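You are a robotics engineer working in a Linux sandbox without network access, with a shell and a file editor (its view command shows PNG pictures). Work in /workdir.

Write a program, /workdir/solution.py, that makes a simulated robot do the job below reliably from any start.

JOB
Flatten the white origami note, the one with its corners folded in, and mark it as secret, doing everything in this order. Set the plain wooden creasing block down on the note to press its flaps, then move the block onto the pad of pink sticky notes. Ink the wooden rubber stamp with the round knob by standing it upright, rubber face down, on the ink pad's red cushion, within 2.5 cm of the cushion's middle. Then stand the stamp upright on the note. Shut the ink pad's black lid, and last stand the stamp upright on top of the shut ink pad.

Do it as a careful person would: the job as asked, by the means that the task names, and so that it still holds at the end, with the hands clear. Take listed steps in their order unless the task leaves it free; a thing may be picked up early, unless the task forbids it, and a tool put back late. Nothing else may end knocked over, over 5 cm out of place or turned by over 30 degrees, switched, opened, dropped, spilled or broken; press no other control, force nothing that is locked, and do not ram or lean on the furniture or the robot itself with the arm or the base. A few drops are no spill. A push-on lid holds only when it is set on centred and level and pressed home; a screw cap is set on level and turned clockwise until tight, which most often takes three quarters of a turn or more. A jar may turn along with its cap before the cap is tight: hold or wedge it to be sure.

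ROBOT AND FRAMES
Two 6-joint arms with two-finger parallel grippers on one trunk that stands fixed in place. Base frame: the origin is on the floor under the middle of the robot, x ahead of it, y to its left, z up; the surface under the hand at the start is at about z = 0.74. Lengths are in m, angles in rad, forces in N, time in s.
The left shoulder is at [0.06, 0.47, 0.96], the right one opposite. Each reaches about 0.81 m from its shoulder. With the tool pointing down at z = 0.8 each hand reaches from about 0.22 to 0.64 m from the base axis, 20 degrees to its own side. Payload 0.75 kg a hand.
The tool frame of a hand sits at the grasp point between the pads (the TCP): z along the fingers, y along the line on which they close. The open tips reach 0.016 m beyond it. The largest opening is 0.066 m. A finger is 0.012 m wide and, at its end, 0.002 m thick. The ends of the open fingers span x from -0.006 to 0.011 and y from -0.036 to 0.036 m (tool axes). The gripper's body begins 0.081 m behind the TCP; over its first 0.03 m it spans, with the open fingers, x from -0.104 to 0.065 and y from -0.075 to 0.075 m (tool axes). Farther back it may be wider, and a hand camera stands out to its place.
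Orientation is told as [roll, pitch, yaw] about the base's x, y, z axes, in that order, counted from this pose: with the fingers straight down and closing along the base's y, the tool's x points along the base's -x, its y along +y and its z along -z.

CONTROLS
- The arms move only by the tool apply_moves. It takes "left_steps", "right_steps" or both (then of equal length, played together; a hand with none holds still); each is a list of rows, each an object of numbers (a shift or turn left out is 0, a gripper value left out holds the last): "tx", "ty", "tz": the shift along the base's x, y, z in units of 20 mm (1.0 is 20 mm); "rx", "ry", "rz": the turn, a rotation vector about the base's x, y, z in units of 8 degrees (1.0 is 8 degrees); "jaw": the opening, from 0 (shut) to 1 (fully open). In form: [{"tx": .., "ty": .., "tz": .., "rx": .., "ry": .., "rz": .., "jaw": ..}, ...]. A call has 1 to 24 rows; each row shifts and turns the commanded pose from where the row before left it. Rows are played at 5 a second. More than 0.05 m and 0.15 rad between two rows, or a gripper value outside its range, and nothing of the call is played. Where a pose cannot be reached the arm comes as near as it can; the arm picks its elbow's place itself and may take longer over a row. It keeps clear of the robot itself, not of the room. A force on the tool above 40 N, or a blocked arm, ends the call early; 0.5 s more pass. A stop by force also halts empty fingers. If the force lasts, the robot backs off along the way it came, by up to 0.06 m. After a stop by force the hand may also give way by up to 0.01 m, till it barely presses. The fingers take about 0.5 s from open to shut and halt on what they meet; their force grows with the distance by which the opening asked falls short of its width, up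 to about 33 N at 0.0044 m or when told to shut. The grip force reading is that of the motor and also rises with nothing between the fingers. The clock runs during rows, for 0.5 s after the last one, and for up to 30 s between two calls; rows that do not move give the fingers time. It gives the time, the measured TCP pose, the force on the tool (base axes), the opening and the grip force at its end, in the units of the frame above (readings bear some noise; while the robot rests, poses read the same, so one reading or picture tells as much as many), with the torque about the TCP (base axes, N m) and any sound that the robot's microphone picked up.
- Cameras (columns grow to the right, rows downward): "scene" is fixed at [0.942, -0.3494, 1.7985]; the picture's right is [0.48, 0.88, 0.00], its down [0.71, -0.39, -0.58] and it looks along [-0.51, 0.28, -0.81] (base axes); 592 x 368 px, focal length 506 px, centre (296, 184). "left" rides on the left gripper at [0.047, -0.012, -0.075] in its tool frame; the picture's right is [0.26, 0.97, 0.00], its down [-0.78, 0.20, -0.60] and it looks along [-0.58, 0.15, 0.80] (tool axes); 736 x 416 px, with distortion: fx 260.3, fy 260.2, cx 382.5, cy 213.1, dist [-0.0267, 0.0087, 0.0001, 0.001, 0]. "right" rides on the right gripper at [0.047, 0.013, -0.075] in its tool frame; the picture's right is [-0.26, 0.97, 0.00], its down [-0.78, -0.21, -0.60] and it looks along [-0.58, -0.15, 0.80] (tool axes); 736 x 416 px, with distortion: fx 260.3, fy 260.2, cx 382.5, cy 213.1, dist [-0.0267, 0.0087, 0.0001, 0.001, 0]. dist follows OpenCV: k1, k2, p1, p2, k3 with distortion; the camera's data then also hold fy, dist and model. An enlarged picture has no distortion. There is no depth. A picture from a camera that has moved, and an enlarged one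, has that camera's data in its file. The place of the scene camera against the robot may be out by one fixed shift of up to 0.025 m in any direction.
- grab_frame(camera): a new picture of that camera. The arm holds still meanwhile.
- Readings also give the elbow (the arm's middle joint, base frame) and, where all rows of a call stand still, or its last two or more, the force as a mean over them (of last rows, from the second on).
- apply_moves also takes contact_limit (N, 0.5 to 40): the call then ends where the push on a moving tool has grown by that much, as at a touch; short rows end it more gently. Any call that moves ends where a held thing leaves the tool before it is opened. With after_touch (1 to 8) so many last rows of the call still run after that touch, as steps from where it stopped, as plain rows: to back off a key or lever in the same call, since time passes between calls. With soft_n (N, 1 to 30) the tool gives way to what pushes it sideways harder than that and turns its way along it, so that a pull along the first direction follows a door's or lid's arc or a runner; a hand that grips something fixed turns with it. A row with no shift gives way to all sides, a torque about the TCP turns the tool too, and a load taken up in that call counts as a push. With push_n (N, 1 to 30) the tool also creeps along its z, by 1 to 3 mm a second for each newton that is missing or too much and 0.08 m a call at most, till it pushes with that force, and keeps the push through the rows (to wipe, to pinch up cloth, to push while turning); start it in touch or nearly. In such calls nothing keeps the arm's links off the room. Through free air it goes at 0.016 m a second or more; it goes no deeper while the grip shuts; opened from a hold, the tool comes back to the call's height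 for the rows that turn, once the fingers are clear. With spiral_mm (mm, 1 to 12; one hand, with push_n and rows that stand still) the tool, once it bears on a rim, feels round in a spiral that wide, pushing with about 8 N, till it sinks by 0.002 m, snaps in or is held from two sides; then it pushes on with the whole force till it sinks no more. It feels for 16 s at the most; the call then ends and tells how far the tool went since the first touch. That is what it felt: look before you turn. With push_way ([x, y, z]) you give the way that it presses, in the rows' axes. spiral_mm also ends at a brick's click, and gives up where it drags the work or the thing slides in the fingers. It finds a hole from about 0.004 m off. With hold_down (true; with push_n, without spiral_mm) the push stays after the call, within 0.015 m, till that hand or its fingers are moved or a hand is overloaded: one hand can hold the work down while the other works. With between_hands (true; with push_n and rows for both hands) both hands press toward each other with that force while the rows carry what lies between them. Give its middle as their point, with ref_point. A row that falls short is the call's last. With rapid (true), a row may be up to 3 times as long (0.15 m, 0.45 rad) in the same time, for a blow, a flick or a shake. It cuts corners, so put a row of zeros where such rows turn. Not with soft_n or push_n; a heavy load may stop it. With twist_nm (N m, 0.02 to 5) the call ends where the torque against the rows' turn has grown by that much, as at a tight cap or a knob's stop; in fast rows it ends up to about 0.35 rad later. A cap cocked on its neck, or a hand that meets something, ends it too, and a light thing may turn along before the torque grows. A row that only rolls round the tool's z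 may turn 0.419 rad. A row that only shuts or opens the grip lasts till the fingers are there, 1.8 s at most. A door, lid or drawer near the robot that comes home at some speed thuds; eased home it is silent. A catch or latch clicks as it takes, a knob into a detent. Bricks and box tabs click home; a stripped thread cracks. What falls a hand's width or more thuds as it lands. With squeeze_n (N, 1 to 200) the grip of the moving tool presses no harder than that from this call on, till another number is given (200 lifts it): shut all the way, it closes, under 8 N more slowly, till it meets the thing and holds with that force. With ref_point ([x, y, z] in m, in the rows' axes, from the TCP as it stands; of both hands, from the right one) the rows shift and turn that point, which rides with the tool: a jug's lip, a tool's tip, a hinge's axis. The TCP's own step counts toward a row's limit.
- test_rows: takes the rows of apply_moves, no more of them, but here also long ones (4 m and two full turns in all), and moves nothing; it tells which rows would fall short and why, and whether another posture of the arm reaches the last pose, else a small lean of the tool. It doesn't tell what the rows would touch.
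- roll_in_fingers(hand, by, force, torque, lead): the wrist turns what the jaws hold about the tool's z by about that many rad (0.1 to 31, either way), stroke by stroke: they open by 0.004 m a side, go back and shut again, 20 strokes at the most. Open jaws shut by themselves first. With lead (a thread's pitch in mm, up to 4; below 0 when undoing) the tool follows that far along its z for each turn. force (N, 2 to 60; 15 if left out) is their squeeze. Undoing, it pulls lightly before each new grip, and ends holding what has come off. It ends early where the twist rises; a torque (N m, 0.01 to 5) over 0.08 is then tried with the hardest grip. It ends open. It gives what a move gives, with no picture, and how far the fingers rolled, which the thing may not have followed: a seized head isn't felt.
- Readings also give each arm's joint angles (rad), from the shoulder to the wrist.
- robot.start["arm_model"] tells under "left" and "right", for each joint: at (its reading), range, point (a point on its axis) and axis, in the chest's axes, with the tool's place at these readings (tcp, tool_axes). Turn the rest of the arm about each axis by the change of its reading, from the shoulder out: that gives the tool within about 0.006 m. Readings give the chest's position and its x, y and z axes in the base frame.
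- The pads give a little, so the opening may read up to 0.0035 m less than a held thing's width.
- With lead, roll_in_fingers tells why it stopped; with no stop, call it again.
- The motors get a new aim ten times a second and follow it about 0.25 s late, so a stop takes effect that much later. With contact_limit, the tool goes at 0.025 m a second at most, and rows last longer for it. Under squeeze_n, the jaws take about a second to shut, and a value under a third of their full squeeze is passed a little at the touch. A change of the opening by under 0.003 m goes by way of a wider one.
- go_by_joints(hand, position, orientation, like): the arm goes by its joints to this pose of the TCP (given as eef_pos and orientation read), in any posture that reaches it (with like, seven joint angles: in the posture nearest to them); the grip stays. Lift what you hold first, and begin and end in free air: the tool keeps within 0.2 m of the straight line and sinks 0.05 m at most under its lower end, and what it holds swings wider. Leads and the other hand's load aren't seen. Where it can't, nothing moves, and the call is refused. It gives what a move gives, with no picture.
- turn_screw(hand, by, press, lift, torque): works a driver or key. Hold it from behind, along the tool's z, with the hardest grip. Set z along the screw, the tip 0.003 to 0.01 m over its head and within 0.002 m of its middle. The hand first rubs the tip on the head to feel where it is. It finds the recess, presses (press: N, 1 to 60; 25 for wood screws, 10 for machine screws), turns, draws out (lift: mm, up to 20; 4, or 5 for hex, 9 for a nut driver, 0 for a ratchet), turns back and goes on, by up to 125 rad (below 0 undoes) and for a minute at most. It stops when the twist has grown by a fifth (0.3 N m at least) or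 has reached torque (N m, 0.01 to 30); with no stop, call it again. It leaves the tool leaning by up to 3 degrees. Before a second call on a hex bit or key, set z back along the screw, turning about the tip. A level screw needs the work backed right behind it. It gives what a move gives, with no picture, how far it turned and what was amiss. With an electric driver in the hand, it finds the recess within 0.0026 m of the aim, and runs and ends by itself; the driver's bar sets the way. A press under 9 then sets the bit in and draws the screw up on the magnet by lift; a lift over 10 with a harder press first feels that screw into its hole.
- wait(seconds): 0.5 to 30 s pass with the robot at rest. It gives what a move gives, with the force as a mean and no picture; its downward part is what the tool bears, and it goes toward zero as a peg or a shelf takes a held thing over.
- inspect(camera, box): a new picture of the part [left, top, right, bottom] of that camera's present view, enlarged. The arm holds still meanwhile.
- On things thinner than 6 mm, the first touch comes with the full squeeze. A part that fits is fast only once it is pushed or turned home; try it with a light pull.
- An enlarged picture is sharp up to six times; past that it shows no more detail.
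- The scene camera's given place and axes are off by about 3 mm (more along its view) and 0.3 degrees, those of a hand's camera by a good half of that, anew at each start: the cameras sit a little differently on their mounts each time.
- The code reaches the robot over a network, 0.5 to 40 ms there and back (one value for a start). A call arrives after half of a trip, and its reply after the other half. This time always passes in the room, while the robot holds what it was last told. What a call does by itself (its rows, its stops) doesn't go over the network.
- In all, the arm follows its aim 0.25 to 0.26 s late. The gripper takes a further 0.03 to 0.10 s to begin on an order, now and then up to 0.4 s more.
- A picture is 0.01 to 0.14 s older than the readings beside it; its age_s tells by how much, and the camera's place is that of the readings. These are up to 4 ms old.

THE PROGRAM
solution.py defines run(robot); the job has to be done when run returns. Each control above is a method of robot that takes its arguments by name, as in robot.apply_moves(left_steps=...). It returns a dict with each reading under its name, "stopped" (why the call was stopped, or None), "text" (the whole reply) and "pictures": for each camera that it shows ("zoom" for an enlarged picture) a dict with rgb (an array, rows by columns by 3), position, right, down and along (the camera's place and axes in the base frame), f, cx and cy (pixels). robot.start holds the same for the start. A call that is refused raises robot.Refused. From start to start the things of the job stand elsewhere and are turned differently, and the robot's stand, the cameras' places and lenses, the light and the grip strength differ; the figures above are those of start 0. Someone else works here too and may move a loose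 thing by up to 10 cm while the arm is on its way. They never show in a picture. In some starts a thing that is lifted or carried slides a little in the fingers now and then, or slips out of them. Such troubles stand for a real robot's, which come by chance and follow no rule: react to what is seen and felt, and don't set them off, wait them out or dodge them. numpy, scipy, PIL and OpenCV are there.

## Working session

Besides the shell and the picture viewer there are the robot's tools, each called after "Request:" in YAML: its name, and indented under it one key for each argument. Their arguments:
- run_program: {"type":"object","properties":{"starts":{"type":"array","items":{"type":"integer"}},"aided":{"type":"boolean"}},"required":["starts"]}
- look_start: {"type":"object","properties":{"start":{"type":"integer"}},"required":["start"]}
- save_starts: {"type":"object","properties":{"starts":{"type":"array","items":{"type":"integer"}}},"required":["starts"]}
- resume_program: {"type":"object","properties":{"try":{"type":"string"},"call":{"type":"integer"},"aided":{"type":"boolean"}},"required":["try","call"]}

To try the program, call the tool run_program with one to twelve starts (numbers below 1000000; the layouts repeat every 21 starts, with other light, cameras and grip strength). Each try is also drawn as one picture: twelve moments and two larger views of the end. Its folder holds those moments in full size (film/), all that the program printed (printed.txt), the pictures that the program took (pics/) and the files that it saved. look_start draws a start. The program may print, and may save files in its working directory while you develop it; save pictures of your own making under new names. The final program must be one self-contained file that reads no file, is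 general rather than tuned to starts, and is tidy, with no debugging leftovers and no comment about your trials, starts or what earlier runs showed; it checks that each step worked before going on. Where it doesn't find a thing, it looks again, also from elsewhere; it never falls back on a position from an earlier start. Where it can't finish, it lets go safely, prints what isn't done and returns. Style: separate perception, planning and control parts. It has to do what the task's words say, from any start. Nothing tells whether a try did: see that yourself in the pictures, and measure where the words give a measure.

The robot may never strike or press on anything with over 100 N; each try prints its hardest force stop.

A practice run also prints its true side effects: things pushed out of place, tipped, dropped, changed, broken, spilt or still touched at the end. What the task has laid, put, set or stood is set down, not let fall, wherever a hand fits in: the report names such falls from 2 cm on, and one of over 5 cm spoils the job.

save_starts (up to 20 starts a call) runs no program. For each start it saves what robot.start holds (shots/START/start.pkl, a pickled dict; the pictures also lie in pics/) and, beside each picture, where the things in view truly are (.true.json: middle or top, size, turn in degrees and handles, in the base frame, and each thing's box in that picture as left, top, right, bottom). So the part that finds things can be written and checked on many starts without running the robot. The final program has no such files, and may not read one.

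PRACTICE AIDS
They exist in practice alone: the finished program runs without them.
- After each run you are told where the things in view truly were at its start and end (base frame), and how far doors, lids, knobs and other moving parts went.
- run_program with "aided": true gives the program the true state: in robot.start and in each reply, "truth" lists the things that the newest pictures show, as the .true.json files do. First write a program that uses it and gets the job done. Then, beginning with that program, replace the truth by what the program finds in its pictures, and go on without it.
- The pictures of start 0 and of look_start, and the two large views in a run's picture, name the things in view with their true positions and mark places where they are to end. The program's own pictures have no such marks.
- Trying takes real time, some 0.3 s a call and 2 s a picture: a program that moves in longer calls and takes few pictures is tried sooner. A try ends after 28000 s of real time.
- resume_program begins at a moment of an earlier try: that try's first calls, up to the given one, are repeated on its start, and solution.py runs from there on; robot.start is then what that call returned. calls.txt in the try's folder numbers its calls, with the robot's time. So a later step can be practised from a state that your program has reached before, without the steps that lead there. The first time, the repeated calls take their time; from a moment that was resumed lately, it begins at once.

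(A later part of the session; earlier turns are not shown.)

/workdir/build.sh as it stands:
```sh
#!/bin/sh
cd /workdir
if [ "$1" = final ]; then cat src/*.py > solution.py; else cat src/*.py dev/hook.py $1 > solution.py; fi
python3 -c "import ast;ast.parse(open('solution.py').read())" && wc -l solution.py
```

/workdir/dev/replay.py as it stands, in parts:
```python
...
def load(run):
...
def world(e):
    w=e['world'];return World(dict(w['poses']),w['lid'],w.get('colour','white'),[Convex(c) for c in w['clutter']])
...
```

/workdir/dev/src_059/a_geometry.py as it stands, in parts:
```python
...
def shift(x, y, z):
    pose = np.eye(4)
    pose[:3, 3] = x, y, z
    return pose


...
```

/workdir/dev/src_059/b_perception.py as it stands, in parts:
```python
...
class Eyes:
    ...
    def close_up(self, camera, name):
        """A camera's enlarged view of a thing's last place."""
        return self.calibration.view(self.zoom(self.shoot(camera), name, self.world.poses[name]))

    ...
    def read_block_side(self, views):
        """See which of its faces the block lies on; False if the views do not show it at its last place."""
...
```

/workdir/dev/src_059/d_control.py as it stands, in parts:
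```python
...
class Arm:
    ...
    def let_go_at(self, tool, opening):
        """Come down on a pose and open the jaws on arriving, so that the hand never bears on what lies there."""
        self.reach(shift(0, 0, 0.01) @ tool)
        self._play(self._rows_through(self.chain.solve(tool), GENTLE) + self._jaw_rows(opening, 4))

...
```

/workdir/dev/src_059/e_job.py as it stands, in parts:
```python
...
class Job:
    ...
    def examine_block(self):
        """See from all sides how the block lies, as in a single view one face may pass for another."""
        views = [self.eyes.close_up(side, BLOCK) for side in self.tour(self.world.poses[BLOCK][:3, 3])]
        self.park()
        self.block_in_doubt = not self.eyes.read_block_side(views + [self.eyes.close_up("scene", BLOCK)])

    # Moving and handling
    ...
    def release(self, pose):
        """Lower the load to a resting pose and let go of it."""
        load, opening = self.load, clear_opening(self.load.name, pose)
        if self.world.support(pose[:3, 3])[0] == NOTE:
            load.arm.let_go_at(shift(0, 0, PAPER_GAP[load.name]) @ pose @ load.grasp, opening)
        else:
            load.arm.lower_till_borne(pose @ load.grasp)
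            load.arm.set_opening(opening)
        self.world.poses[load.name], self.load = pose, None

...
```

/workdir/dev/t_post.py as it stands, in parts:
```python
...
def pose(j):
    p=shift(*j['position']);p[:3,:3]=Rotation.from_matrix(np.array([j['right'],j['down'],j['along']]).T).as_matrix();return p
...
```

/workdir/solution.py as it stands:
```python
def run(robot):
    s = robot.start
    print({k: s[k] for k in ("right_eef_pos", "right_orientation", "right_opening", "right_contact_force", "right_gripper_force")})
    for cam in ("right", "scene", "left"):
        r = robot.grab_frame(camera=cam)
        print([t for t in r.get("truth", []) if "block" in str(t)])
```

```bash
cd /workdir; ./build.sh final; sed -n '/^class Eyes/,$p' src/b_perception.py; cat dev/hook.py
```

```text
1979 solution.py
class Eyes:
    """Keeps the world in step with what the cameras show."""

    def __init__(self, rig, world):
        self.shoot, self.calibration, self.world = rig.shoot, rig.calibration, world

    def view(self, camera):
        return self.calibration.view(self.shoot(camera))

    def zoom(self, shot, name, pose):
        """An enlarged picture of a thing's place in a shot."""
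        view, middle = self.calibration.view(shot), carry(pose, [0, 0, 0.025])
        height = np.clip(view.scale(middle) * ZOOM_FIELD[name], view.size[Y] / 6, view.size[Y])
        half = view.size * height / view.size[Y] / 2
        centre = np.clip(view.project(middle), half, view.size - half)
        return self.shoot(shot.camera, np.append(centre - half, centre + half))

    def confirm(self, view, name, spread=RESTING):
        """Whether the view shows a thing about where it should be; if so, its pose is brought up to date."""
        if name not in self.world.poses:
            return False
        sighting = track(view, self.world, name, spread)
        if sighting.sure:
            self.world.poses[name] = sighting.pose
        return sighting.sure

    def seek(self, shot, name, upright=False):
        """Search a shot for a thing and check the likely places enlarged. Gives the enlargement that shows it."""
        spread = RESTING if shot.camera == "scene" else NEAR_HAND
        lies = (False, True) if name in (BLOCK, STAMP) and not upright else (False,)
        best, pose, proof = SURE, None, None
        for candidate in search(self.calibration.view(shot), self.world, name, spread)[:4]:
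            if best < CONVINCING and candidate.score > 0.25:
                closer = self.zoom(shot, name, candidate.pose)
                for toppled in lies:
                    found = search_at(self.calibration.view(closer), self.world, name, candidate.pose, spread, toppled)
                    score = found.score - max(surprise(self.world, name, found.pose), 0.2 * (found.shown < 0.55))
                    if score > best:
                        best, pose, proof = score, found.pose, closer
                    if best > 1:
                        break
        if proof:
            self.world.poses[name] = pose
        return proof

    def cross_check(self, shots):
        """Find the pencil pot and what is still missing, and keep only those places that two pictures agree on."""
        views = [self.calibration.view(shot) for shot in shots]
        pot = find_pencil_pot(views, self.world)
        if pot is not None:
            closer = self.calibration.view(self.zoom(self.shoot("scene"), POT, pot @ shift(0, 0, 0.08)))
            self.world.clutter = pot_solids(views + [closer], pot)
        for name in THINGS:
            pose = consensus(views, self.world, name, self.world.poses.pop(name, None))
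            if pose is not None:
                self.world.poses[name] = pose

    def locate(self, name, side=None):
        """Find a thing, first by a hand's camera if one is near. False if no camera shows it from where it stands."""
        near = self.shoot(side) if side else None
        if name == NOTE and name in self.world.poses:
            self.read_note_colour(filter(None, (self.shoot("scene"), near)))
        if near and self.confirm(self.calibration.view(near), name, NEAR_HAND):
            return True
        scene = self.shoot("scene")
        known = self.world.poses.get(name)
        found = (known is not None and self.confirm(self.calibration.view(self.zoom(scene, name, known)), name)
                 or known is not None and name in (NOTE, STICKY) and self.glimpse(name, side) > 0.15
                 or self.seek(scene, name) or near and self.seek(near, name)
                 or known is not None and name == PAD and self.read_lid(side))
        if found and near:
            self.confirm(self.calibration.view(near), name, NEAR_HAND)
        return bool(found)

    def close_up(self, camera, name):
        """A camera's enlarged view of a thing's last place."""
        return self.calibration.view(self.zoom(self.shoot(camera), name, self.world.poses[name]))

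    def close_views(self, name, side):
        """Views of a thing's last place: the scene camera's enlarged, and that of a hand if one is near."""
        views = [self.close_up("scene", name)] + ([self.view(side)] if side else [])
        return [view.suited_to(self.world.poses[name][:3, 3]) for view in views]

    def glimpse(self, name, side):
        """How far the little that shows of a hidden thing speaks for (above 0) or against its last place."""
        pose, solids = self.world.settled(name), self.world.solids(without=(name, NOTE))
        seen = [refine(view, self.world.shape(name), pose, solids, NEAR_HAND) for view in self.close_views(name, side)]
        fitting = sum(part.shown * part.support for part in seen if part.fill > 0.2 and gap(part.pose, pose) < 0.012)
        return 4 * fitting - 3 * sum(part.shown for part in seen)

    def note_lies_flat(self, side):
        """Whether the note is on the desk, at its last place or shifted a little, rather than hanging from a hand."""
        known = self.world.poses[NOTE]
        if self.glimpse(NOTE, side) > -0.25:
            return True
        if self.confirm(self.close_up("scene", NOTE), NOTE) and self.glimpse(NOTE, side) > -0.25:
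            return True
        self.world.poses[NOTE] = known
        return False

    def review(self):
        """Find again whatever the scene camera no longer shows at its place; gives what is still missing."""
        view, missing = self.view("scene"), [name for name in THINGS if name not in self.world.poses]
        for name, pose in list(self.world.poses.items()):
            seen = refine(view, self.world.shape(name), pose, self.world.solids(without=(name, NOTE)), RESTING)
            if seen.shown > 0.4 and (not seen.sure or gap(seen.pose, pose) > 0.008) and not self.locate(name):
                missing.append(name)
        return missing

    def in_hand(self, side, name, tool, grasp):
        """The tool's pose in the frame of the thing that it holds."""
        sighting = find_in_hand(self.view(side), self.world, name, tool, grasp)
        return inv(sighting.pose) @ tool if sighting.sure else grasp

    def read_lid(self, side=None):
        """Bring the lid's angle up to date; False if it cannot be seen."""
        pose, solids = self.world.settled(PAD), self.world.solids(without=(PAD, NOTE))
        views = self.close_views(PAD, side)
        scores = np.array([[refine(view, pad_shape(angle), pose, solids, NEAR_HAND, reaches=(14, 10, 7, 5, 3)).score
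                            for view in views] for angle in LID_ANGLES])
        best = (scores.mean(1) + 0.05 * np.isclose(LID_ANGLES, self.world.lid_angle)).argmax()
        if scores[best].max() > SURE:
            self.world.lid_angle = LID_ANGLES[best]
        return scores[best].max() > SURE

    def read_block_side(self, views):
        """See which of its faces the block lies on; False if the views do not show it at its last place."""
        pose, solids = self.world.settled(BLOCK), self.world.solids(without=(BLOCK, NOTE))
        place, rated = pose @ inv(nearest_rest(BLOCK, pose)), []
        for rest, heading in product(resting_poses(BLOCK, False) + resting_poses(BLOCK, True), (0, np.pi)):
            guesses = [(SHAPES[BLOCK], place @ turn(Z, heading) @ rest)]
            seen = [best_resting_fit(view, guesses, solids, 0.015, NEAR_HAND) for view in views]
            support = np.average([part.support for part in seen], weights=[part.shown ** 2 + 0.01 for part in seen])
            rated.append((support - 0.02 * (lean(rest) > 0), max(seen, key=lambda part: part.score).pose))
        support, pose = max(rated, key=lambda entry: entry[0])
        if support > SURE:
            self.world.poses[BLOCK] = pose
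        return support > SURE

    def read_note_colour(self, shots):
        """See whether the note has taken the ink's colour."""
        spots, votes = carry(self.world.poses[NOTE], NOTE_SHEET.skin(0.02)), {"white": 0, "inked": 0}
        for view in map(self.calibration.view, shots):
            shown = view.shows(spots, self.world.solids(without=(NOTE,)))
            for colour in votes:
                votes[colour] += view.colour_at(colour, view.project(spots)[None])[0] @ shown
        if max(votes.values()) > 5:
            self.world.note_colour = max(votes, key=votes.get)

    def bare_desk(self, spots):
        """For each spot, the share of its surroundings that the scene camera shows as bare desk."""
        view = self.view("scene")
        around = spots[:, None] + [(x, y, 0) for x, y in product(np.linspace(-0.05, 0.05, 7), repeat=2)]
        return (view.colour_at("desk", view.project(around)) * view.frames(around)).mean(1)


# ---- development trace ----
import pickle as _pk, time as _tm, traceback as _tb, copy as _cp
_L=[];_T={};_F=[];_st={'n':0,'pic':0,'clock':0}
def _say(*a): _F.append(f"{_st['clock']:6.1f} c{_st['n']} p{_st['pic']} "+' '.join(str(x) for x in a))
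def _mm(v): return np.round(np.asarray(v)*1e3,1).tolist()
def _dg(v): return np.round(np.degrees(v),1).tolist()
def _tp(t):
    if 'own_corners' in t:
        oc=np.array(t['own_corners']);x=oc[2]-oc[3];yaw=np.arctan2(x[1],x[0]);m=(oc[2]+oc[3])/2
        if (np.array(t['centre'])-m)@turn(Z,yaw)[:3,1]<0: yaw+=np.pi
        return shift(m[0],m[1],0.74)@turn(Z,yaw)@shift(0,.001,0)
    return shift(t['centre'][0],t['centre'][1],t['foot_top_z'][0])@turn(Z,t['yaw']*DEG)
def _err(n,p):
    if n not in _T or p is None: return ''
    t=_tp(_T[n]);sym={STICKY:90,STAMP:180}.get(n,360)
    return f"err {_mm(p[:3,3]-t[:3,3])} yaw {(np.degrees(turn_between(t,p)[2])+sym/2)%sym-sym/2:.0f} lean {np.degrees(lean(p)):.0f}/{_T[n].get('tilt')}"
def _wrap(o,n,post=None,pre=None):
    f=o[n] if isinstance(o,dict) else getattr(o,n)
    def g(*a,**k):
        c=pre(*a,**k) if pre else None
        t=_tm.process_time();r=f(*a,**k);_st['dt']=_tm.process_time()-t
        if post:
            try: post(r,c,*a,**k)
            except Exception: _say('HOOK',_tb.format_exc())
        return r
    if isinstance(o,dict): o[n]=g
    else: setattr(o,n,g)
def _call(r,c,s,control,**k):
    _st['n']+=1;_st['clock']=r.get('clock',_st['clock'])
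    for t in r.get('truth',[]):
        n=t['name']
        if n in _T and not (n in (BLOCK,STAMP) and any(norm(a.tool[:3,3]-t['centre'])<0.04 and a.opening<0.04 for a in s.arms.values())) and 'centre' in t:
            d=(_tp(t)[:3,3]-_tp(_T[n])[:3,3])[:2] if n==NOTE else np.subtract(t['centre'],_T[n]['centre'])
            if norm(d)>(0.009 if n in(BLOCK,STAMP) else 0.0039) and (n in THINGS or n in('pencil pot','eraser','tape dispenser','pencil')): _say('MOVED',n,_mm(d),control)
        _T[n]=t
    if r.get('pictures'): _st['pic']+=1
    _L.append(dict(kind='call',control=control,args=k,reply={x:y for x,y in r.items() if x not in('truth','pictures')},slack={h:a.slack.copy() for h,a in s.arms.items()},ctx=_st.get('ctx'),truth={n:_T[n] for n in THINGS if n in _T}))
    snd=[(x,y) for x,y in r.items() if 'sound' in x or 'hear' in x]
    if snd or r.get('stopped'): _say('EVENT',snd,r.get('stopped'))
_wrap(Rig,'call',_call)
def _shoot(r,c,s,camera,part=None):
    r.view.tag=(_st['pic'],camera+('Z' if part is not None else ''))
    _L.append(dict(kind='shot',id=_st['pic'],camera=camera,rgb=r.view.rgb,focal=r.view.focal,centre=r.view.centre,read_pose=r.read_pose,postures=r.postures,openings=r.openings,truth=dict(_T)))
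_wrap(Rig,'shoot',_shoot)
def _vs(v): return dict(id=v.tag[0],pose=v.pose,parts=[(x.corners,x.planes,x.radius) for x in v.robot_parts])
def _ws(w): return dict(poses=dict(w.poses),lid=w.lid_angle,colour=w.note_colour,clutter=[x.corners for x in w.clutter])
def _sg(fn):
    def post(r,c,view,world,name,*a,**k):
        _st['depth']-=1
        if _st['depth'] or not hasattr(view,'tag'): return
        _L.append(dict(kind=fn,view=_vs(view),world=_ws(world),name=name,a=a,k=k,res=(r.pose,r.support,r.fill,r.shown)))
        if fn!='search_at' or view.tag[1][-1]=='Z': _say('  ',fn,view.tag,name[-5:],f'{r.score:.2f} (s{r.support:.2f} f{r.fill:.2f} v{r.shown:.2f})',_err(name,r.pose),'T' if k.get('toppled') else '',
            f"d {_mm((inv(a[0])@r.pose@a[1])[:3,3])} {_dg(turn_between(np.eye(4),inv(a[0])@r.pose@a[1]))}" if fn=='find_in_hand' else '','' if r.sure else 'UNSURE')
    def pre(*a,**k): _st['depth']=_st.get('depth',0)+1
    _wrap(globals(),fn,post,pre)
for _n in('track','search_at','find_in_hand'): _sg(_n)
def _fol(r,c,s,p,pace,**k):
    t=s.chain.tool(np.atleast_2d(p)[-1]);_L.append(dict(kind='follow',side=s.side,target=np.atleast_2d(p)[-1]-s.offsets,start=c[1],end=s.reading))
    _say('    mv',s.side[0],'by',_mm(t[:3,3]-c[0][:3,3]),'miss',_mm(s.tool[:3,3]-t[:3,3]),_dg(norm(turn_between(t,s.tool))),'z',_mm(s.tool[2,3]-.74),'F',s.rig.readings[s.side+'_contact_force'],'op',_mm(s.opening),*k)
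_wrap(Arm,'follow',_fol,lambda s,*a,**k:(s.tool,s.reading))
def _under(s,t): return [(_mm(_T[n]['foot_top_z'][0]-.74+t[2,3]-s.tool[2,3]),_T[n]['tilt']) for n in (BLOCK,STAMP) if n in _T and norm(s.tool[:3,3]-_T[n]['centre'])<.04]
_wrap(Arm,'let_go_at',None,lambda s,t,o:_say('LETGO true underside',_under(s,t)))
_wrap(Arm,'dab',None,lambda s,t,b:_say('DAB true underside',_under(s,t)))
_wrap(Arm,'grip_rising',lambda r,c,s,*a:_say('GRIP',_mm(s.opening)))
_wrap(Arm,'set_opening',lambda r,c,s,o,**k:_say('    jaw',s.side[0],o,'->',_mm(s.opening),s.rig.readings[s.side+'_gripper_force'],'drift',_mm(s.tool[:3,3]-c[:3,3])),lambda s,*a,**k:s.tool)
_wrap(Arm,'lower_till_borne',lambda r,c,s,t,**k:(_st.update(ctx=None),_say('   borne at',_mm(s.tool[:3,3]-t[:3,3]))),lambda *a,**k:_st.update(ctx='lower'))
_wrap(Calibration,'fit',lambda r,c,s,shots,w:_say('CAL',np.round(list(r.values()),2),{h:_dg(o) for h,o in s.offsets.items()},_mm(s.scene_error),f"{_st['dt']:.0f}s",[_err(n,p) for n,p in w.poses.items()]))
_wrap(globals(),'pot_solids',lambda r,c,*a:_say('POT',_mm(r[0].middle[:2]-_T.get('pencil pot',{}).get('centre',[0,0])[:2]),[int(1e3*((r[1].corners-r[0].middle)@turn(Z,a*np.pi/4)[:3,0]).max()) for a in range(8)]))
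_wrap(globals(),'consensus',lambda r,c,v,w,n,*a:_say('CONS',n,_err(n,r),r is None,f"{_st['dt']:.0f}s"))
_wrap(Planner,'transfer',lambda r,c,s,n,t,*a,**k:_say('PLAN',n,'->',t,r.side,f'cost {r.cost:.1f} tilt {np.degrees(np.arccos(-r.grasp[2,2])):.0f} side {np.degrees(np.arcsin(r.grasp[2,1])):.0f} x{(r.grasp@[0,0,.008,1])[0]*1e3*(n==BLOCK):.0f}','' if r.stopover is None else f'STOPOVER {_mm(r.stopover[:2,3])}'))
_wrap(Eyes,'read_lid',lambda r,c,s,*a:_say('STATE',a,r,s.world.note_colour,_dg(s.world.lid_angle),_T.get('ink pad lid',{}).get('now')))
_wrap(Eyes,'glimpse',lambda r,c,s,*a:_say('GLIMPSE',a,round(r,2)))
_wrap(globals(),'best_resting_fit',lambda r,c,*a,**k:_st.setdefault('fits',[]).append(r.score))
_wrap(Eyes,'read_block_side',lambda r,c,s,*a:_say('SIDE',_err(BLOCK,s.world.poses[BLOCK]).split(']')[-1],[' '.join(f'{x*100:.0f}' for x in row) for row in np.reshape(_st['fits'],(6,2,-1)).max(1).T],np.round(100*np.reshape(_st['fits'],(6,2,-1)).mean(2).max(1))),lambda *a:_st.update(fits=[]))
_print=print
def print(*a): _say('PRINT',*a);_print(*a)
_run=run
def run(robot):
    for t in robot.start.get('truth',[]): _T[t['name']]=t
    try: _run(robot)
    except Exception: print(_tb.format_exc())
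    _say('END',f'cpu {_tm.process_time():.0f}',__import__('resource').getrusage(0).ru_maxrss//1024,'MB')
    open('trace.txt','w').write('\n'.join(_F)+'\n')
    _pk.dump(dict(log=[{k:v for k,v in e.items() if k!='rgb'} for e in _L],start={k:v for k,v in robot.start.items() if k!='pictures'}),open('log.pkl','wb'))
```

```bash
cd /workdir; sed -n 205,300p src/a_geometry.py; cat dev/x_drop.py; echo ------; cat dev/x_fell.py; echo -----; cat dev/t_right.py
```

```text
@lru_cache(maxsize=None)
def resting_poses(name, toppled):
    """The ways in which a thing lies on a level surface at the origin."""
    if not toppled:
        return [np.eye(4)]
    tips = {STAMP: [turn(Z, half) @ tip @ turn(Z, -half) for tip in (turn(X, 89 * DEG), turn(Y, 110 * DEG))
                    for half in (0, np.pi)],
            BLOCK: [turn(axis, angle * DEG) for axis, angle in ((X, -90), (X, 113), (X, 180), (Y, -90), (Y, 90))]}
    return [grounded(name, tip) for tip in tips.get(name, [])]


def on_its_side(name, pose):
    """Whether this is the block, lying on one of its two narrow long faces."""
    return name == BLOCK and abs(pose[Z, Y]) > 0.5


def overturned(name, pose):
    """Whether this is the block, lying so that one grasp cannot set it upright."""
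    return on_its_side(name, pose) or name == BLOCK and lean(pose) > 135 * DEG


def nearest_rest(name, pose):
    return max(resting_poses(name, False) + resting_poses(name, True), key=lambda rest: rest[Z, :3] @ pose[Z, :3])


FULL_OPENING = 0.066
TIP_REACH = 0.016
FINGER_SECTIONS = ((TIP_REACH, -0.006, 0.006, 0.003), (-0.045, -0.02, 0.02, 0.036), (-0.081, -0.02, 0.02, 0.034))
HAND_BODY = [box((-0.03, 0.03), (-0.075, 0.075), (-0.112, -0.081)),
             box((-0.104, -0.03), (-0.024, 0.024), (-0.145, -0.081)),
             box((-0.035, 0.035), (-0.035, 0.035), (-0.22, -0.112))]
HAND_CAMERA = box((0.03, 0.065), (-0.03, 0.03), (-0.105, -0.066))


@lru_cache(maxsize=None)
def fingers(opening_mm):
    """The two fingers in the tool frame."""
    return [Convex([(x, side * (opening_mm / 2000 + y), z) for z, low, high, thickness in FINGER_SECTIONS
                    for x in (low, high) for y in (0, thickness)]) for side in (-1, 1)]


@dataclass
class World:
    """What is known about the desk."""
    poses: dict = field(default_factory=dict)
    lid_angle: float = LID_OPEN
    note_colour: str = "white"
    clutter: list = field(default_factory=list)

    def shape(self, name):
        if name == NOTE:
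            return [(self.note_colour, [NOTE_SHEET])]
        return pad_shape(self.lid_angle) if name == PAD else SHAPES[name]

    def solids(self, without=()):
        things = [solid for name, pose in self.poses.items() if name not in without
                  for solid in solids_of(self.shape(name), pose)]
        return things + self.clutter + [PLATFORM]

    def support(self, point):
        """The thing (None: the desk) that bears what stands over a point, and the height of its top."""
        pad_top = CUSHION_TOP if self.lid_angle > 0 else LID_TOP
        for name, top in ((PAD, pad_top), (STICKY, STICKY_TOP), (NOTE, NOTE_TOP)):
            if name in self.poses:
                x, y, _ = carry(inv(self.poses[name]), point)
                if self.shape(name)[0][1][0].distance(np.array([x, y, 0])) < 1e-5:
                    return name, DESK_Z + top
        return None, DESK_Z

    def settled(self, name):
        """A thing's pose, lying as it can rest and at the height of what bears it."""
        pose = self.poses[name]
        rest = nearest_rest(name, pose)
        x_axis, _, _, place = (pose @ inv(rest))[:3].T
        level = self.support(place)[1] if name in (STAMP, BLOCK) else DESK_Z
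        return shift(*place[:2], level) @ turn(Z, np.arctan2(x_axis[Y], x_axis[X])) @ rest


# ======================================================================================
# Kinematics
# ======================================================================================

TOOL_DOWN = np.diag([-1.0, 1.0, -1.0, 1.0])
FLANGE = turn(Y, -np.pi / 2) @ TOOL_DOWN
MOVING_JOINTS = [0, 1, 3, 4, 5, 6]


class Chain:
    """One arm's links. A posture holds waist, shoulder, elbow, forearm roll, wrist bend and wrist roll."""

    def __init__(self, model, chest):
        point, axis, tcp = np.array(model["point"]), np.array(model["axis"]), np.array(model["tcp"])
        upper, fore, hand = point[3] - point[1], point[5] - point[3], tcp - point[5]
        self.shoulder = point[1] + chest
        self.upper, self.fore, self.hand = norm(upper), norm(fore), norm(hand)
_tr=Job.travel;_dr={}
def _travel(s,arm,tool):
    if s.load and 'done' not in _dr:
        rng=_dr.setdefault('rng',np.random.default_rng(int(abs(s.rig.robot.start['left_eef_pos'][0])*1e4)))
        k=_dr.setdefault('k',int(rng.choice([2,3,3,4,4,5])));seen=_dr.setdefault('seen',[])
        if not any(l is s.load for l in seen): seen.append(s.load)
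        if len(seen)==k:
            _dr['done']=1;route=s.planner.route(arm.side,tool,s.load.name);n=int(rng.integers(8,22))
            arm.follow(route[:n],STEADY)
            P=s.world.poses[s.load.name]=arm.tool@inv(s.load.grasp);m=shift(*arm.tool[:3,3])
            ax=[P[:3,0],-P[:3,0]] if s.load.name==BLOCK else [turn(Z,a)[:3,0] for a in rng.uniform(0,6.3,3)]
            c=[m@twist(np.r_[0,0,.005,a*(1.0 if s.load.name==BLOCK else .6)])@inv(m)@arm.tool for a in ax]
            arm.move(min(c,key=lambda t:strain(arm,t)),STEADY);arm._play([{'jaw':1.0},STILL,STILL,STILL]);arm.move(shift(0,0,.04)@arm.tool,STEADY);arm._play([{'jaw':0.0},STILL,STILL])
            s.rig.shoot(arm.side);s.rig.shoot('scene');t=_T.get(s.load.name,{})
            raise Setback(f"TEST DROP {k} {t.get('centre')} tilt {t.get('tilt')}")
    _tr(s,arm,tool)
Job.travel=_travel
------
_steps=Job.steps
def _st2(s):
    st=_steps(s);ex=('examine',s.examine_block)
    return [st[0],ex,st[1],ex,st[2],ex]
Job.steps=_st2
-----
from t_plan import *
rng=np.random.default_rng(int(sys.argv[1]))
for s in range(int(sys.argv[1]),21,2):
    st,w=world_of(s);C=chains(st);A={h:FA(C[h]) for h in C};P=Planner(w,A);p0=w.poses[BLOCK];out=[]
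    for k in (0,1):
        w.poses[BLOCK]=p0@turn(Z,rng.uniform(0,6.3))@resting_poses(BLOCK,True)[k]
        try:
            p=P.transfer(BLOCK,NOTE,lambda x:np.ones(len(x)),4,[]);out.append(f'{p.side[0]} {p.cost:.0f} '+('AS IS' if p.stopover is None else f'd{gap(p.stopover,p0)*100:.0f}'))
        except Setback as e: out.append('!!!')
    print(s,*out,sep=' | ',end=' ;; ')
```

```bash
cd /workdir; sed -n '/^def surprise/,/^def [a-z_]*(/p' src/b_perception.py; sed -n '/^def track/,/^def search(/p' src/b_perception.py | head -120
```

```text
def surprise(world, name, pose):
    """By how much more a sighting must score if it shows a thing tipped over or turned far round."""
    if name in (BLOCK, STAMP):
        return (0.15 if name == BLOCK else 0.05) * (lean(pose) > 25 * DEG)
    return 0.25 * (name != STICKY and norm(turn_between(world.poses.get(name, pose), pose)) > 60 * DEG)


def search_at(view, world, name, place, spread=RESTING, toppled=False):
def track(view, world, name, spread=RESTING, pose=None):
    """Look for a thing close to where it is thought to be."""
    pose = world.settled(name) if pose is None else pose
    shape, solids = world.shape(name), world.solids(without=(name, NOTE))
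    unmoved = refine(view.suited_to(pose[:3, 3]), shape, pose, solids, spread)
    if unmoved.score > CONVINCING:
        return unmoved
    guesses = [(shape, spun(pose, angle * DEG)) for angle in (0, -10, 10, -20, 20)]
    return max(unmoved, best_resting_fit(view, guesses, solids, 0.02, spread, keep=2), key=lambda s: s.score)


def work_grid(spacing, height):
    xs, ys = (np.arange(low, high, spacing) for low, high in WORK_AREA)
    return np.stack(np.broadcast_arrays(xs[:, None], ys, height), axis=-1)


# For each thing: telling colour, width of its patch, how far the patch may lie from the origin, step of turn.
SEARCH = {NOTE: ("white", 0.09, 0.07, 6), PAD: ("red", 0.04, 0.07, 12), STICKY: ("pink", 0.05, 0.04, 12),
          STAMP: ("wood", 0.03, 0.035, 15), BLOCK: ("wood", 0.03, 0.035, 12)}
SYMMETRY = {STICKY: 90, STAMP: 180}
FARTHEST_MOVE = 0.17  # from where a thing was last seen


def colour_patches(view, world, name, count=6):
    """Places in the work area where the view shows a patch of a thing's colour."""
    colour, width, radius, _ = SEARCH[name]
    colour, spacing = world.note_colour if name == NOTE else colour, 0.004
    grid = work_grid(spacing, DESK_Z + 0.012)
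    pixels, framed = view.project(grid), view.frames(grid)
    if name in world.poses:
        framed &= norm(grid - world.poses[name][:3, 3], axis=2) < FARTHEST_MOVE + radius
    if name in (PAD, STICKY) and NOTE in world.poses:
        framed &= NOTE_SHEET.distance(carry(inv(world.poses[NOTE]), grid) * [1, 1, 0]) > 0.001
    tint, blur = view.colour_at(colour, pixels) * framed, width / spacing / 3
    heat = cv2.GaussianBlur(tint, (0, 0), blur)
    if colour == "wood":
        wide = cv2.getStructuringElement(cv2.MORPH_ELLIPSE, (int(0.075 / spacing) | 1,) * 2)
        heat -= cv2.morphologyEx(heat, cv2.MORPH_OPEN, wide)
    places = []
    while len(places) < count and heat.max() > 0.15:
        place = grid[np.unravel_index(heat.argmax(), heat.shape)]
        heat[norm(grid - place, axis=2) < 1.3 * radius] = 0
        places.append(shift(*place))
    return places


def plausible(view, world, name, pose):
    """Whether a thing can be at a pose: on the desk and, if wooden, clear of the other one and wood to its middle."""
    if not all(low - 0.03 < place < high + 0.03 for place, (low, high) in zip(pose[:2, 3], WORK_AREA)):
        return False
    other = {STAMP: BLOCK, BLOCK: STAMP}.get(name)
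    if other is None:
        return True
    core = np.vstack([(solid.corners + solid.middle) / 2 for solid in solids_of(SHAPES[name], pose)])
    core = core[view.shows(core, world.solids(without=(name, NOTE)))]
    return (len(core) > 0 and view.colour_at("wood", view.project(core)[None]).mean() > 0.25
            and (other not in world.poses or gap(world.poses[other], pose) > 0.03))


def surprise(world, name, pose):
    """By how much more a sighting must score if it shows a thing tipped over or turned far round."""
    if name in (BLOCK, STAMP):
        return (0.15 if name == BLOCK else 0.05) * (lean(pose) > 25 * DEG)
    return 0.25 * (name != STICKY and norm(turn_between(world.poses.get(name, pose), pose)) > 60 * DEG)


def search_at(view, world, name, place, spread=RESTING, toppled=False):
    """Look for a thing, turned any way, around a place."""
    _, _, radius, step = SEARCH[name]
    angles = np.arange(0, 360 if toppled else SYMMETRY.get(name, 360), step) * DEG
    level = world.support(place[:3, 3])[1] if name in (STAMP, BLOCK) else DESK_Z
    guesses = [(world.shape(name), shift(*place[:2, 3], level) @ turn(Z, angle) @ rest)
               for angle in angles for rest in resting_poses(name, toppled)]
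    found = best_resting_fit(view, guesses, world.solids(without=(name, NOTE)), radius, spread)
    if 0.4 < found.score < CONVINCING:
        found = track(view, world, name, spread, found.pose)
    return found if plausible(view, world, name, found.pose) else replace(found, support=found.support / 2)


def search(view, world, name, spread=RESTING, toppled=False):
```

```bash
cd /workdir; python3 - <<'E'
import sys
sys.path.insert(0,'dev'); from ed import Ed
with Ed('a') as e:
    e.r('''def overturned(name, pose):''','''def on_its_end(name, pose):
    """Whether this is the block, standing on one of its two smallest faces."""
    return name == BLOCK and abs(pose[Z, X]) > 0.7


def overturned(name, pose):''')
with Ed('e') as e:
    e.r('''            load.arm.let_go_at(shift(0, 0, PAPER_GAP[load.name]) @ pose @ load.grasp, opening)
''','''            load.arm.let_go_at(shift(0, 0, PAPER_GAP[load.name]) @ pose @ load.grasp, opening)
        elif on_its_end(load.name, pose):  # it may not bear the hand, as the fingers can slide down it
            load.arm.let_go_at(shift(0, 0, -0.007) @ pose @ load.grasp, opening)
''')
    e.r('''        self.block_in_doubt = not self.eyes.read_block_side(views + [self.eyes.close_up("scene", BLOCK)])
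''','''        seen = self.eyes.read_block_side(views + [self.eyes.close_up("scene", BLOCK)])
        self.block_in_doubt = not seen or overturned(BLOCK, self.world.poses[BLOCK])
''')
s=open('dev/x_drop.py').read().replace("rng.choice([2,3,3,4,4,5])","rng.choice([1,1,2])")
s+='''
_steps=Job.steps
Job.steps=lambda s:_steps(s)[:3]
'''
open('dev/x_dropb.py','w').write(s)
E
./build.sh dev/x_dropb.py
```

```text
2093 solution.py
```

Request:
run_program:
  starts: [181,1,3,6,10,16]
  aided: true

```text
start 181: the program ran to its end; ended at 199 s after 153 calls; force stops 0; side effects: none; picture: runs/061_start181/film.png
truly, at the start (base frame, m): creasing block middle [0.423, -0.361, 0.752], turned -112.0 degrees; folded note middle [0.248, -0.135, 0.744], its own corners [[0.261, -0.103, 0.761], [0.244, -0.169, 0.76], [0.221, -0.272, 0.752], [0.291, -0.002, 0.751]], 58% lying open; sticky notes middle [0.266, 0.136, 0.745], turned 31.0 degrees; rubber stamp middle [0.484, -0.224, 0.777], turned -135.0 degrees; ink pad middle [0.515, 0.011, 0.746], turned -46.0 degrees; ink pad lid middle [0.551, 0.046, 0.784], turned to 100.1 degrees (shut 0.0, open 178.0); colored pencil middle [0.325, -0.423, 0.826], turned -135.0 degrees; pencil pot middle [0.312, -0.41, 0.788], turned -135.0 degrees; letter sheet middle [0.598, 0.286, 0.74], its own corners [[0.566, 0.46, 0.74], [0.421, 0.3, 0.74], [0.629, 0.113, 0.74], [0.774, 0.273, 0.74]], 100% lying open; crayon case lid middle [0.834, -0.268, 0.781], turned to -0.0 degrees (shut 0.0, open 115.0)
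truly, at the end (base frame, m): creasing block middle [0.269, 0.134, 0.762], turned -88.0 degrees; folded note middle [0.246, -0.134, 0.744], its own corners [[0.259, -0.102, 0.761], [0.241, -0.168, 0.76], [0.218, -0.271, 0.751], [0.291, -0.001, 0.751]], 58% lying open; sticky notes middle [0.266, 0.135, 0.745], turned 31.0 degrees; rubber stamp middle [0.484, -0.224, 0.777], turned -135.0 degrees; ink pad middle [0.515, 0.011, 0.746], turned -46.0 degrees; ink pad lid middle [0.551, 0.046, 0.784], turned to 100.1 degrees (shut 0.0, open 178.0); pencil middle [0.331, -0.417, 0.827], turned -134.0 degrees; colored pencil middle [0.32, -0.428, 0.827], turned -136.0 degrees; colored pencil middle [0.325, -0.423, 0.826], turned -135.0 degrees; pencil pot middle [0.312, -0.41, 0.788], turned -135.0 degrees; tape spool middle [0.263, -0.491, 0.784], turned -65.0 degrees; tape roll middle [0.261, -0.487, 0.783], turned -65.0 degrees; eraser middle [0.283, -0.443, 0.749], turned -79.0 degrees; tape dispenser middle [0.262, -0.49, 0.768], turned -65.0 degrees; pen cap middle [0.215, -0.486, 0.745], turned 157.0 degrees; black pen middle [0.192, -0.54, 0.745], turned 157.0 degrees
truly, parts that move: ink pad lid turns from 0 (shut) to 178 (open) degrees: 100.1 at the start, 100.1 to 100.1 on the way, 100.1 at the end; crayon case lid turns from 0 (shut) to 115 (open) degrees: -0 at the start, -0 to -0 on the way, -0 at the end; hole punch lever turns from 0 (shut) to 27 (open) degrees: -0 at the start, -0 to -0 on the way, -0 at the end
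Trying again, as TEST DROP 2 [0.252, 0.099, 0.762] tilt 0.

start 1: the program ran to its end; ended at 204 s after 147 calls; force stops 0; side effects: none; picture: runs/061_start1/film.png
truly, at the start (base frame, m): creasing block middle [0.308, -0.312, 0.752], turned 49.0 degrees; folded note middle [0.283, -0.1, 0.744], its own corners [[0.296, -0.067, 0.761], [0.279, -0.134, 0.76], [0.257, -0.237, 0.752], [0.327, 0.033, 0.751]], 58% lying open; sticky notes middle [0.248, 0.105, 0.745], turned 120.0 degrees; rubber stamp middle [0.511, -0.199, 0.777], turned -135.0 degrees; ink pad middle [0.535, -0.032, 0.746], turned -60.0 degrees; ink pad lid middle [0.578, -0.007, 0.784], turned to 100.1 degrees (shut 0.0, open 178.0); pencil middle [0.367, -0.381, 0.827], turned -134.0 degrees; colored pencil middle [0.361, -0.387, 0.826], turned -135.0 degrees; colored pencil middle [0.355, -0.393, 0.827], turned -136.0 degrees; pencil pot middle [0.348, -0.374, 0.788], turned -135.0 degrees; eraser middle [0.319, -0.407, 0.749], turned -79.0 degrees; tape spool middle [0.298, -0.455, 0.784], turned -65.0 degrees; tape roll middle [0.296, -0.451, 0.783], turned -65.0 degrees; tape dispenser middle [0.297, -0.455, 0.768], turned -65.0 degrees; pen cap middle [0.251, -0.45, 0.745], turned 157.0 degrees; black pen middle [0.228, -0.504, 0.745], turned 157.0 degrees
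truly, at the end (base frame, m): creasing block middle [0.254, 0.105, 0.762], turned 59.0 degrees; folded note middle [0.28, -0.098, 0.744], its own corners [[0.292, -0.066, 0.761], [0.276, -0.132, 0.76], [0.254, -0.235, 0.751], [0.322, 0.035, 0.751]], 58% lying open; sticky notes middle [0.248, 0.105, 0.745], turned 120.0 degrees; rubber stamp middle [0.511, -0.199, 0.777], turned -135.0 degrees; ink pad middle [0.535, -0.032, 0.746], turned -60.0 degrees; ink pad lid middle [0.578, -0.007, 0.784], turned to 100.1 degrees (shut 0.0, open 178.0); colored pencil middle [0.355, -0.393, 0.827], turned -136.0 degrees; colored pencil middle [0.361, -0.387, 0.826], turned -135.0 degrees; pencil middle [0.367, -0.381, 0.827], turned -134.0 degrees; pencil pot middle [0.348, -0.374, 0.788], turned -135.0 degrees; tape spool middle [0.298, -0.455, 0.784], turned -65.0 degrees; tape roll middle [0.296, -0.451, 0.783], turned -65.0 degrees; eraser middle [0.319, -0.407, 0.749], turned -79.0 degrees; tape dispenser middle [0.297, -0.455, 0.768], turned -65.0 degrees; pen cap middle [0.251, -0.45, 0.745], turned 157.0 degrees; black pen middle [0.228, -0.504, 0.745], turned 157.0 degrees
truly, parts that move: ink pad lid turns from 0 (shut) to 178 (open) degrees: 100.1 at the start, 100.1 to 100.1 on the way, 100.1 at the end; crayon case lid turns from 0 (shut) to 115 (open) degrees: -0 at the start, -0 to -0 on the way, -0 at the end
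Trying again, as TEST DROP 1 [0.277, -0.194, 0.753] tilt 0.

start 3: the program ran to its end; ended at 195 s after 151 calls; force stops 0; side effects: none; picture: runs/061_start3/film.png
truly, at the start (base frame, m): creasing block middle [0.426, -0.295, 0.752], turned -76.0 degrees; folded note middle [0.319, -0.135, 0.744], its own corners [[0.331, -0.103, 0.761], [0.314, -0.169, 0.76], [0.292, -0.272, 0.752], [0.362, -0.002, 0.751]], 58% lying open; sticky notes middle [0.518, 0.192, 0.745], turned 142.0 degrees; rubber stamp middle [0.626, -0.111, 0.777], turned -135.0 degrees; ink pad middle [0.486, 0.053, 0.746], turned 12.0 degrees; ink pad lid middle [0.475, 0.102, 0.784], turned to 100.1 degrees (shut 0.0, open 178.0); pencil middle [0.402, -0.417, 0.827], turned -134.0 degrees; colored pencil middle [0.396, -0.422, 0.826], turned -135.0 degrees; colored pencil middle [0.39, -0.428, 0.827], turned -136.0 degrees; pencil pot middle [0.383, -0.409, 0.788], turned -135.0 degrees; eraser middle [0.354, -0.443, 0.749], turned -79.0 degrees; tape spool middle [0.333, -0.491, 0.784], turned -65.0 degrees; tape roll middle [0.332, -0.487, 0.783], turned -65.0 degrees; tape dispenser middle [0.333, -0.49, 0.768], turned -65.0 degrees; pen cap middle [0.286, -0.486, 0.745], turned 157.0 degrees
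truly, at the end (base frame, m): creasing block middle [0.518, 0.19, 0.762], turned -114.0 degrees; folded note middle [0.318, -0.135, 0.744], its own corners [[0.331, -0.103, 0.761], [0.314, -0.169, 0.76], [0.292, -0.272, 0.751], [0.362, -0.002, 0.751]], 58% lying open; sticky notes middle [0.518, 0.192, 0.745], turned 142.0 degrees; rubber stamp middle [0.626, -0.111, 0.777], turned -135.0 degrees; ink pad middle [0.486, 0.053, 0.746], turned 12.0 degrees; ink pad lid middle [0.475, 0.102, 0.784], turned to 100.1 degrees (shut 0.0, open 178.0); colored pencil middle [0.39, -0.428, 0.827], turned -136.0 degrees; colored pencil middle [0.396, -0.422, 0.826], turned -135.0 degrees; pencil middle [0.402, -0.417, 0.827], turned -134.0 degrees; tape spool middle [0.333, -0.491, 0.784], turned -65.0 degrees; tape roll middle [0.332, -0.487, 0.783], turned -65.0 degrees; pencil pot middle [0.383, -0.409, 0.788], turned -135.0 degrees; tape dispenser middle [0.333, -0.49, 0.768], turned -65.0 degrees; eraser middle [0.354, -0.443, 0.749], turned -79.0 degrees; pen cap middle [0.286, -0.486, 0.745], turned 157.0 degrees; black pen middle [0.263, -0.54, 0.745], turned 157.0 degrees
truly, parts that move: ink pad lid turns from 0 (shut) to 178 (open) degrees: 100.1 at the start, 100.1 to 100.1 on the way, 100.1 at the end; crayon case lid turns from 0 (shut) to 115 (open) degrees: -0 at the start, -0 to -0 on the way, -0 at the end
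Trying again, as TEST DROP 1 [0.453, -0.246, 0.752] tilt 0.

start 6: the program ran to its end; ended at 624 s after 366 calls; force stops 0; side effects: none; picture: runs/061_start6/film.png
truly, at the start (base frame, m): creasing block middle [0.289, -0.309, 0.752], turned 62.0 degrees; folded note middle [0.283, -0.1, 0.744], its own corners [[0.296, -0.068, 0.761], [0.279, -0.134, 0.76], [0.257, -0.237, 0.752], [0.327, 0.033, 0.751]], 58% lying open; sticky notes middle [0.434, 0.215, 0.745], turned 34.0 degrees; rubber stamp middle [0.499, -0.085, 0.777], turned -135.0 degrees; ink pad middle [0.591, 0.054, 0.746], turned -62.0 degrees; ink pad lid middle [0.636, 0.077, 0.784], turned to 100.1 degrees (shut 0.0, open 178.0); pencil middle [0.366, -0.381, 0.827], turned -134.0 degrees; colored pencil middle [0.361, -0.387, 0.826], turned -135.0 degrees; colored pencil middle [0.355, -0.393, 0.827], turned -136.0 degrees; pencil pot middle [0.348, -0.374, 0.788], turned -135.0 degrees; eraser middle [0.319, -0.407, 0.749], turned -79.0 degrees; tape spool middle [0.298, -0.455, 0.784], turned -65.0 degrees; tape roll middle [0.296, -0.451, 0.783], turned -65.0 degrees; tape dispenser middle [0.297, -0.455, 0.768], turned -65.0 degrees; pen cap middle [0.251, -0.45, 0.745], turned 157.0 degrees; letter sheet middle [0.633, 0.322, 0.74], its own corners [[0.601, 0.495, 0.74], [0.457, 0.335, 0.74], [0.664, 0.148, 0.74], [0.809, 0.308, 0.74]], 100% lying open
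truly, at the end (base frame, m): creasing block middle [0.438, 0.216, 0.762], turned -117.0 degrees; folded note middle [0.283, -0.1, 0.744], its own corners [[0.296, -0.067, 0.761], [0.279, -0.134, 0.76], [0.258, -0.237, 0.751], [0.326, 0.034, 0.751]], 59% lying open; sticky notes middle [0.434, 0.215, 0.745], turned 34.0 degrees; rubber stamp middle [0.499, -0.085, 0.777], turned -135.0 degrees; ink pad middle [0.591, 0.054, 0.746], turned -62.0 degrees; ink pad lid middle [0.636, 0.077, 0.784], turned to 100.1 degrees (shut 0.0, open 178.0); colored pencil middle [0.355, -0.393, 0.827], turned -136.0 degrees; colored pencil middle [0.361, -0.387, 0.826], turned -135.0 degrees; pencil middle [0.366, -0.381, 0.827], turned -134.0 degrees; tape spool middle [0.298, -0.455, 0.784], turned -65.0 degrees; tape roll middle [0.296, -0.451, 0.783], turned -65.0 degrees; pencil pot middle [0.348, -0.374, 0.788], turned -135.0 degrees; tape dispenser middle [0.297, -0.455, 0.768], turned -65.0 degrees; eraser middle [0.319, -0.407, 0.749], turned -79.0 degrees; black pen middle [0.228, -0.505, 0.745], turned 157.0 degrees; used-up tape core middle [0.237, -0.619, 0.749], turned -135.0 degrees
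truly, parts that move: ink pad lid turns from 0 (shut) to 178 (open) degrees: 100.1 at the start, 100.1 to 100.1 on the way, 100.1 at the end; crayon case lid turns from 0 (shut) to 115 (open) degrees: -0 at the start, -0 to -0 on the way, -0 at the end; hole punch lever turns from 0 (shut) to 27 (open) degrees: -0 at the start, -0 to -0 on the way, -0 at the end
Trying again, as TEST DROP 2 [0.261, 0.114, 0.752] tilt 113.
Trying again, as this grip does not reach the sticky notes.
Trying again, as this grip does not reach the sticky notes.
Trying again, as a move was stopped in row 6 (left hand): the held thing left the tool.
Trying again, as the creasing block has moved.

start 10: the program ran to its end; ended at 197 s after 134 calls; force stops 0; side effects: none; picture: runs/061_start10/film.png
truly, at the start (base frame, m): creasing block middle [0.371, -0.31, 0.752], turned 120.0 degrees; folded note middle [0.248, -0.135, 0.744], its own corners [[0.261, -0.103, 0.761], [0.244, -0.169, 0.76], [0.221, -0.272, 0.752], [0.291, -0.002, 0.751]], 58% lying open; sticky notes middle [0.381, 0.08, 0.745], turned 55.0 degrees; rubber stamp middle [0.537, -0.18, 0.777], turned -135.0 degrees; ink pad middle [0.492, -0.051, 0.746], turned -7.0 degrees; ink pad lid middle [0.499, -0.001, 0.784], turned to 100.1 degrees (shut 0.0, open 178.0); pencil middle [0.331, -0.417, 0.827], turned -134.0 degrees; colored pencil middle [0.325, -0.423, 0.826], turned -135.0 degrees; colored pencil middle [0.32, -0.428, 0.827], turned -136.0 degrees; pencil pot middle [0.312, -0.41, 0.788], turned -135.0 degrees; eraser middle [0.283, -0.443, 0.749], turned -79.0 degrees; tape roll middle [0.261, -0.487, 0.783], turned -65.0 degrees; tape dispenser middle [0.262, -0.49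, 0.768], turned -65.0 degrees; black pen middle [0.192, -0.54, 0.745], turned 157.0 degrees; used-up tape core middle [0.202, -0.654, 0.749], turned -135.0 degrees
truly, at the end (base frame, m): creasing block middle [0.383, 0.076, 0.762], turned 69.0 degrees; folded note middle [0.248, -0.135, 0.744], its own corners [[0.26, -0.103, 0.761], [0.244, -0.169, 0.76], [0.222, -0.272, 0.752], [0.291, -0.002, 0.751]], 58% lying open; sticky notes middle [0.381, 0.08, 0.745], turned 55.0 degrees; rubber stamp middle [0.537, -0.18, 0.777], turned -135.0 degrees; ink pad middle [0.492, -0.051, 0.746], turned -7.0 degrees; ink pad lid middle [0.499, -0.001, 0.784], turned to 100.1 degrees (shut 0.0, open 178.0); pencil middle [0.331, -0.417, 0.827], turned -134.0 degrees; colored pencil middle [0.32, -0.428, 0.827], turned -136.0 degrees; colored pencil middle [0.325, -0.423, 0.826], turned -135.0 degrees; pencil pot middle [0.312, -0.41, 0.788], turned -135.0 degrees; tape spool middle [0.263, -0.491, 0.784], turned -65.0 degrees; tape roll middle [0.261, -0.487, 0.783], turned -65.0 degrees; eraser middle [0.283, -0.443, 0.749], turned -79.0 degrees; tape dispenser middle [0.262, -0.49, 0.768], turned -65.0 degrees; black pen middle [0.192, -0.54, 0.745], turned 157.0 degrees; used-up tape core middle [0.202, -0.654, 0.749], turned -135.0 degrees
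truly, parts that move: ink pad lid turns from 0 (shut) to 178 (open) degrees: 100.1 at the start, 100.1 to 100.1 on the way, 100.1 at the end; crayon case lid turns from 0 (shut) to 115 (open) degrees: -0 at the start, -0 to -0 on the way, -0 at the end
Trying again, as TEST DROP 1 [0.332, -0.27, 0.752] tilt 0.

start 16: the program ran to its end; ended at 182 s after 136 calls; force stops 0; side effects: none; picture: runs/061_start16/film.png
truly, at the start (base frame, m): creasing block middle [0.484, -0.252, 0.752], turned 49.0 degrees; folded note middle [0.283, -0.17, 0.744], its own corners [[0.296, -0.138, 0.761], [0.279, -0.204, 0.76], [0.257, -0.308, 0.752], [0.327, -0.037, 0.751]], 58% lying open; sticky notes middle [0.474, 0.062, 0.745], turned -112.0 degrees; rubber stamp middle [0.547, -0.142, 0.777], turned -135.0 degrees; ink pad middle [0.576, -0.002, 0.746], turned -155.0 degrees; ink pad lid middle [0.598, -0.047, 0.784], turned to 100.1 degrees (shut 0.0, open 178.0); pencil middle [0.367, -0.452, 0.827], turned -134.0 degrees; colored pencil middle [0.361, -0.458, 0.826], turned -135.0 degrees; colored pencil middle [0.355, -0.463, 0.827], turned -136.0 degrees; pencil pot middle [0.348, -0.445, 0.788], turned -135.0 degrees; eraser middle [0.319, -0.478, 0.749], turned -79.0 degrees; tape spool middle [0.298, -0.526, 0.784], turned -65.0 degrees; tape roll middle [0.296, -0.522, 0.783], turned -65.0 degrees; tape dispenser middle [0.297, -0.525, 0.768], turned -65.0 degrees; pen cap middle [0.251, -0.521, 0.745], turned 157.0 degrees; letter sheet middle [0.633, 0.251, 0.74], its own corners [[0.601, 0.425, 0.74], [0.457, 0.264, 0.74], [0.664, 0.077, 0.74], [0.809, 0.238, 0.74]], 100% lying open
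truly, at the end (base frame, m): creasing block middle [0.475, 0.061, 0.762], turned -127.0 degrees; folded note middle [0.281, -0.17, 0.744], its own corners [[0.294, -0.138, 0.761], [0.277, -0.204, 0.76], [0.256, -0.307, 0.751], [0.324, -0.036, 0.751]], 58% lying open; sticky notes middle [0.475, 0.062, 0.745], turned -112.0 degrees; rubber stamp middle [0.547, -0.142, 0.777], turned -135.0 degrees; ink pad middle [0.576, -0.002, 0.746], turned -155.0 degrees; ink pad lid middle [0.598, -0.047, 0.784], turned to 100.1 degrees (shut 0.0, open 178.0); pencil middle [0.367, -0.452, 0.827], turned -134.0 degrees; colored pencil middle [0.355, -0.463, 0.827], turned -136.0 degrees; colored pencil middle [0.361, -0.458, 0.826], turned -135.0 degrees; pencil pot middle [0.348, -0.445, 0.788], turned -135.0 degrees; tape spool middle [0.298, -0.526, 0.784], turned -65.0 degrees; tape roll middle [0.296, -0.522, 0.783], turned -65.0 degrees; eraser middle [0.319, -0.478, 0.749], turned -79.0 degrees; tape dispenser middle [0.297, -0.525, 0.768], turned -65.0 degrees; black pen middle [0.228, -0.575, 0.745], turned 157.0 degrees; used-up tape core middle [0.237, -0.689, 0.749], turned -135.0 degrees
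truly, parts that move: ink pad lid turns from 0 (shut) to 178 (open) degrees: 100.1 at the start, 100.1 to 100.1 on the way, 100.1 at the end; crayon case lid turns from 0 (shut) to 115 (open) degrees: -0 at the start, -0 to -0 on the way, -0 at the end; hole punch lever turns from 0 (shut) to 27 (open) degrees: -0 at the start, -0 to -0 on the way, -0 at the end
Trying again, as TEST DROP 1 [0.465, -0.251, 0.752] tilt 0.
```

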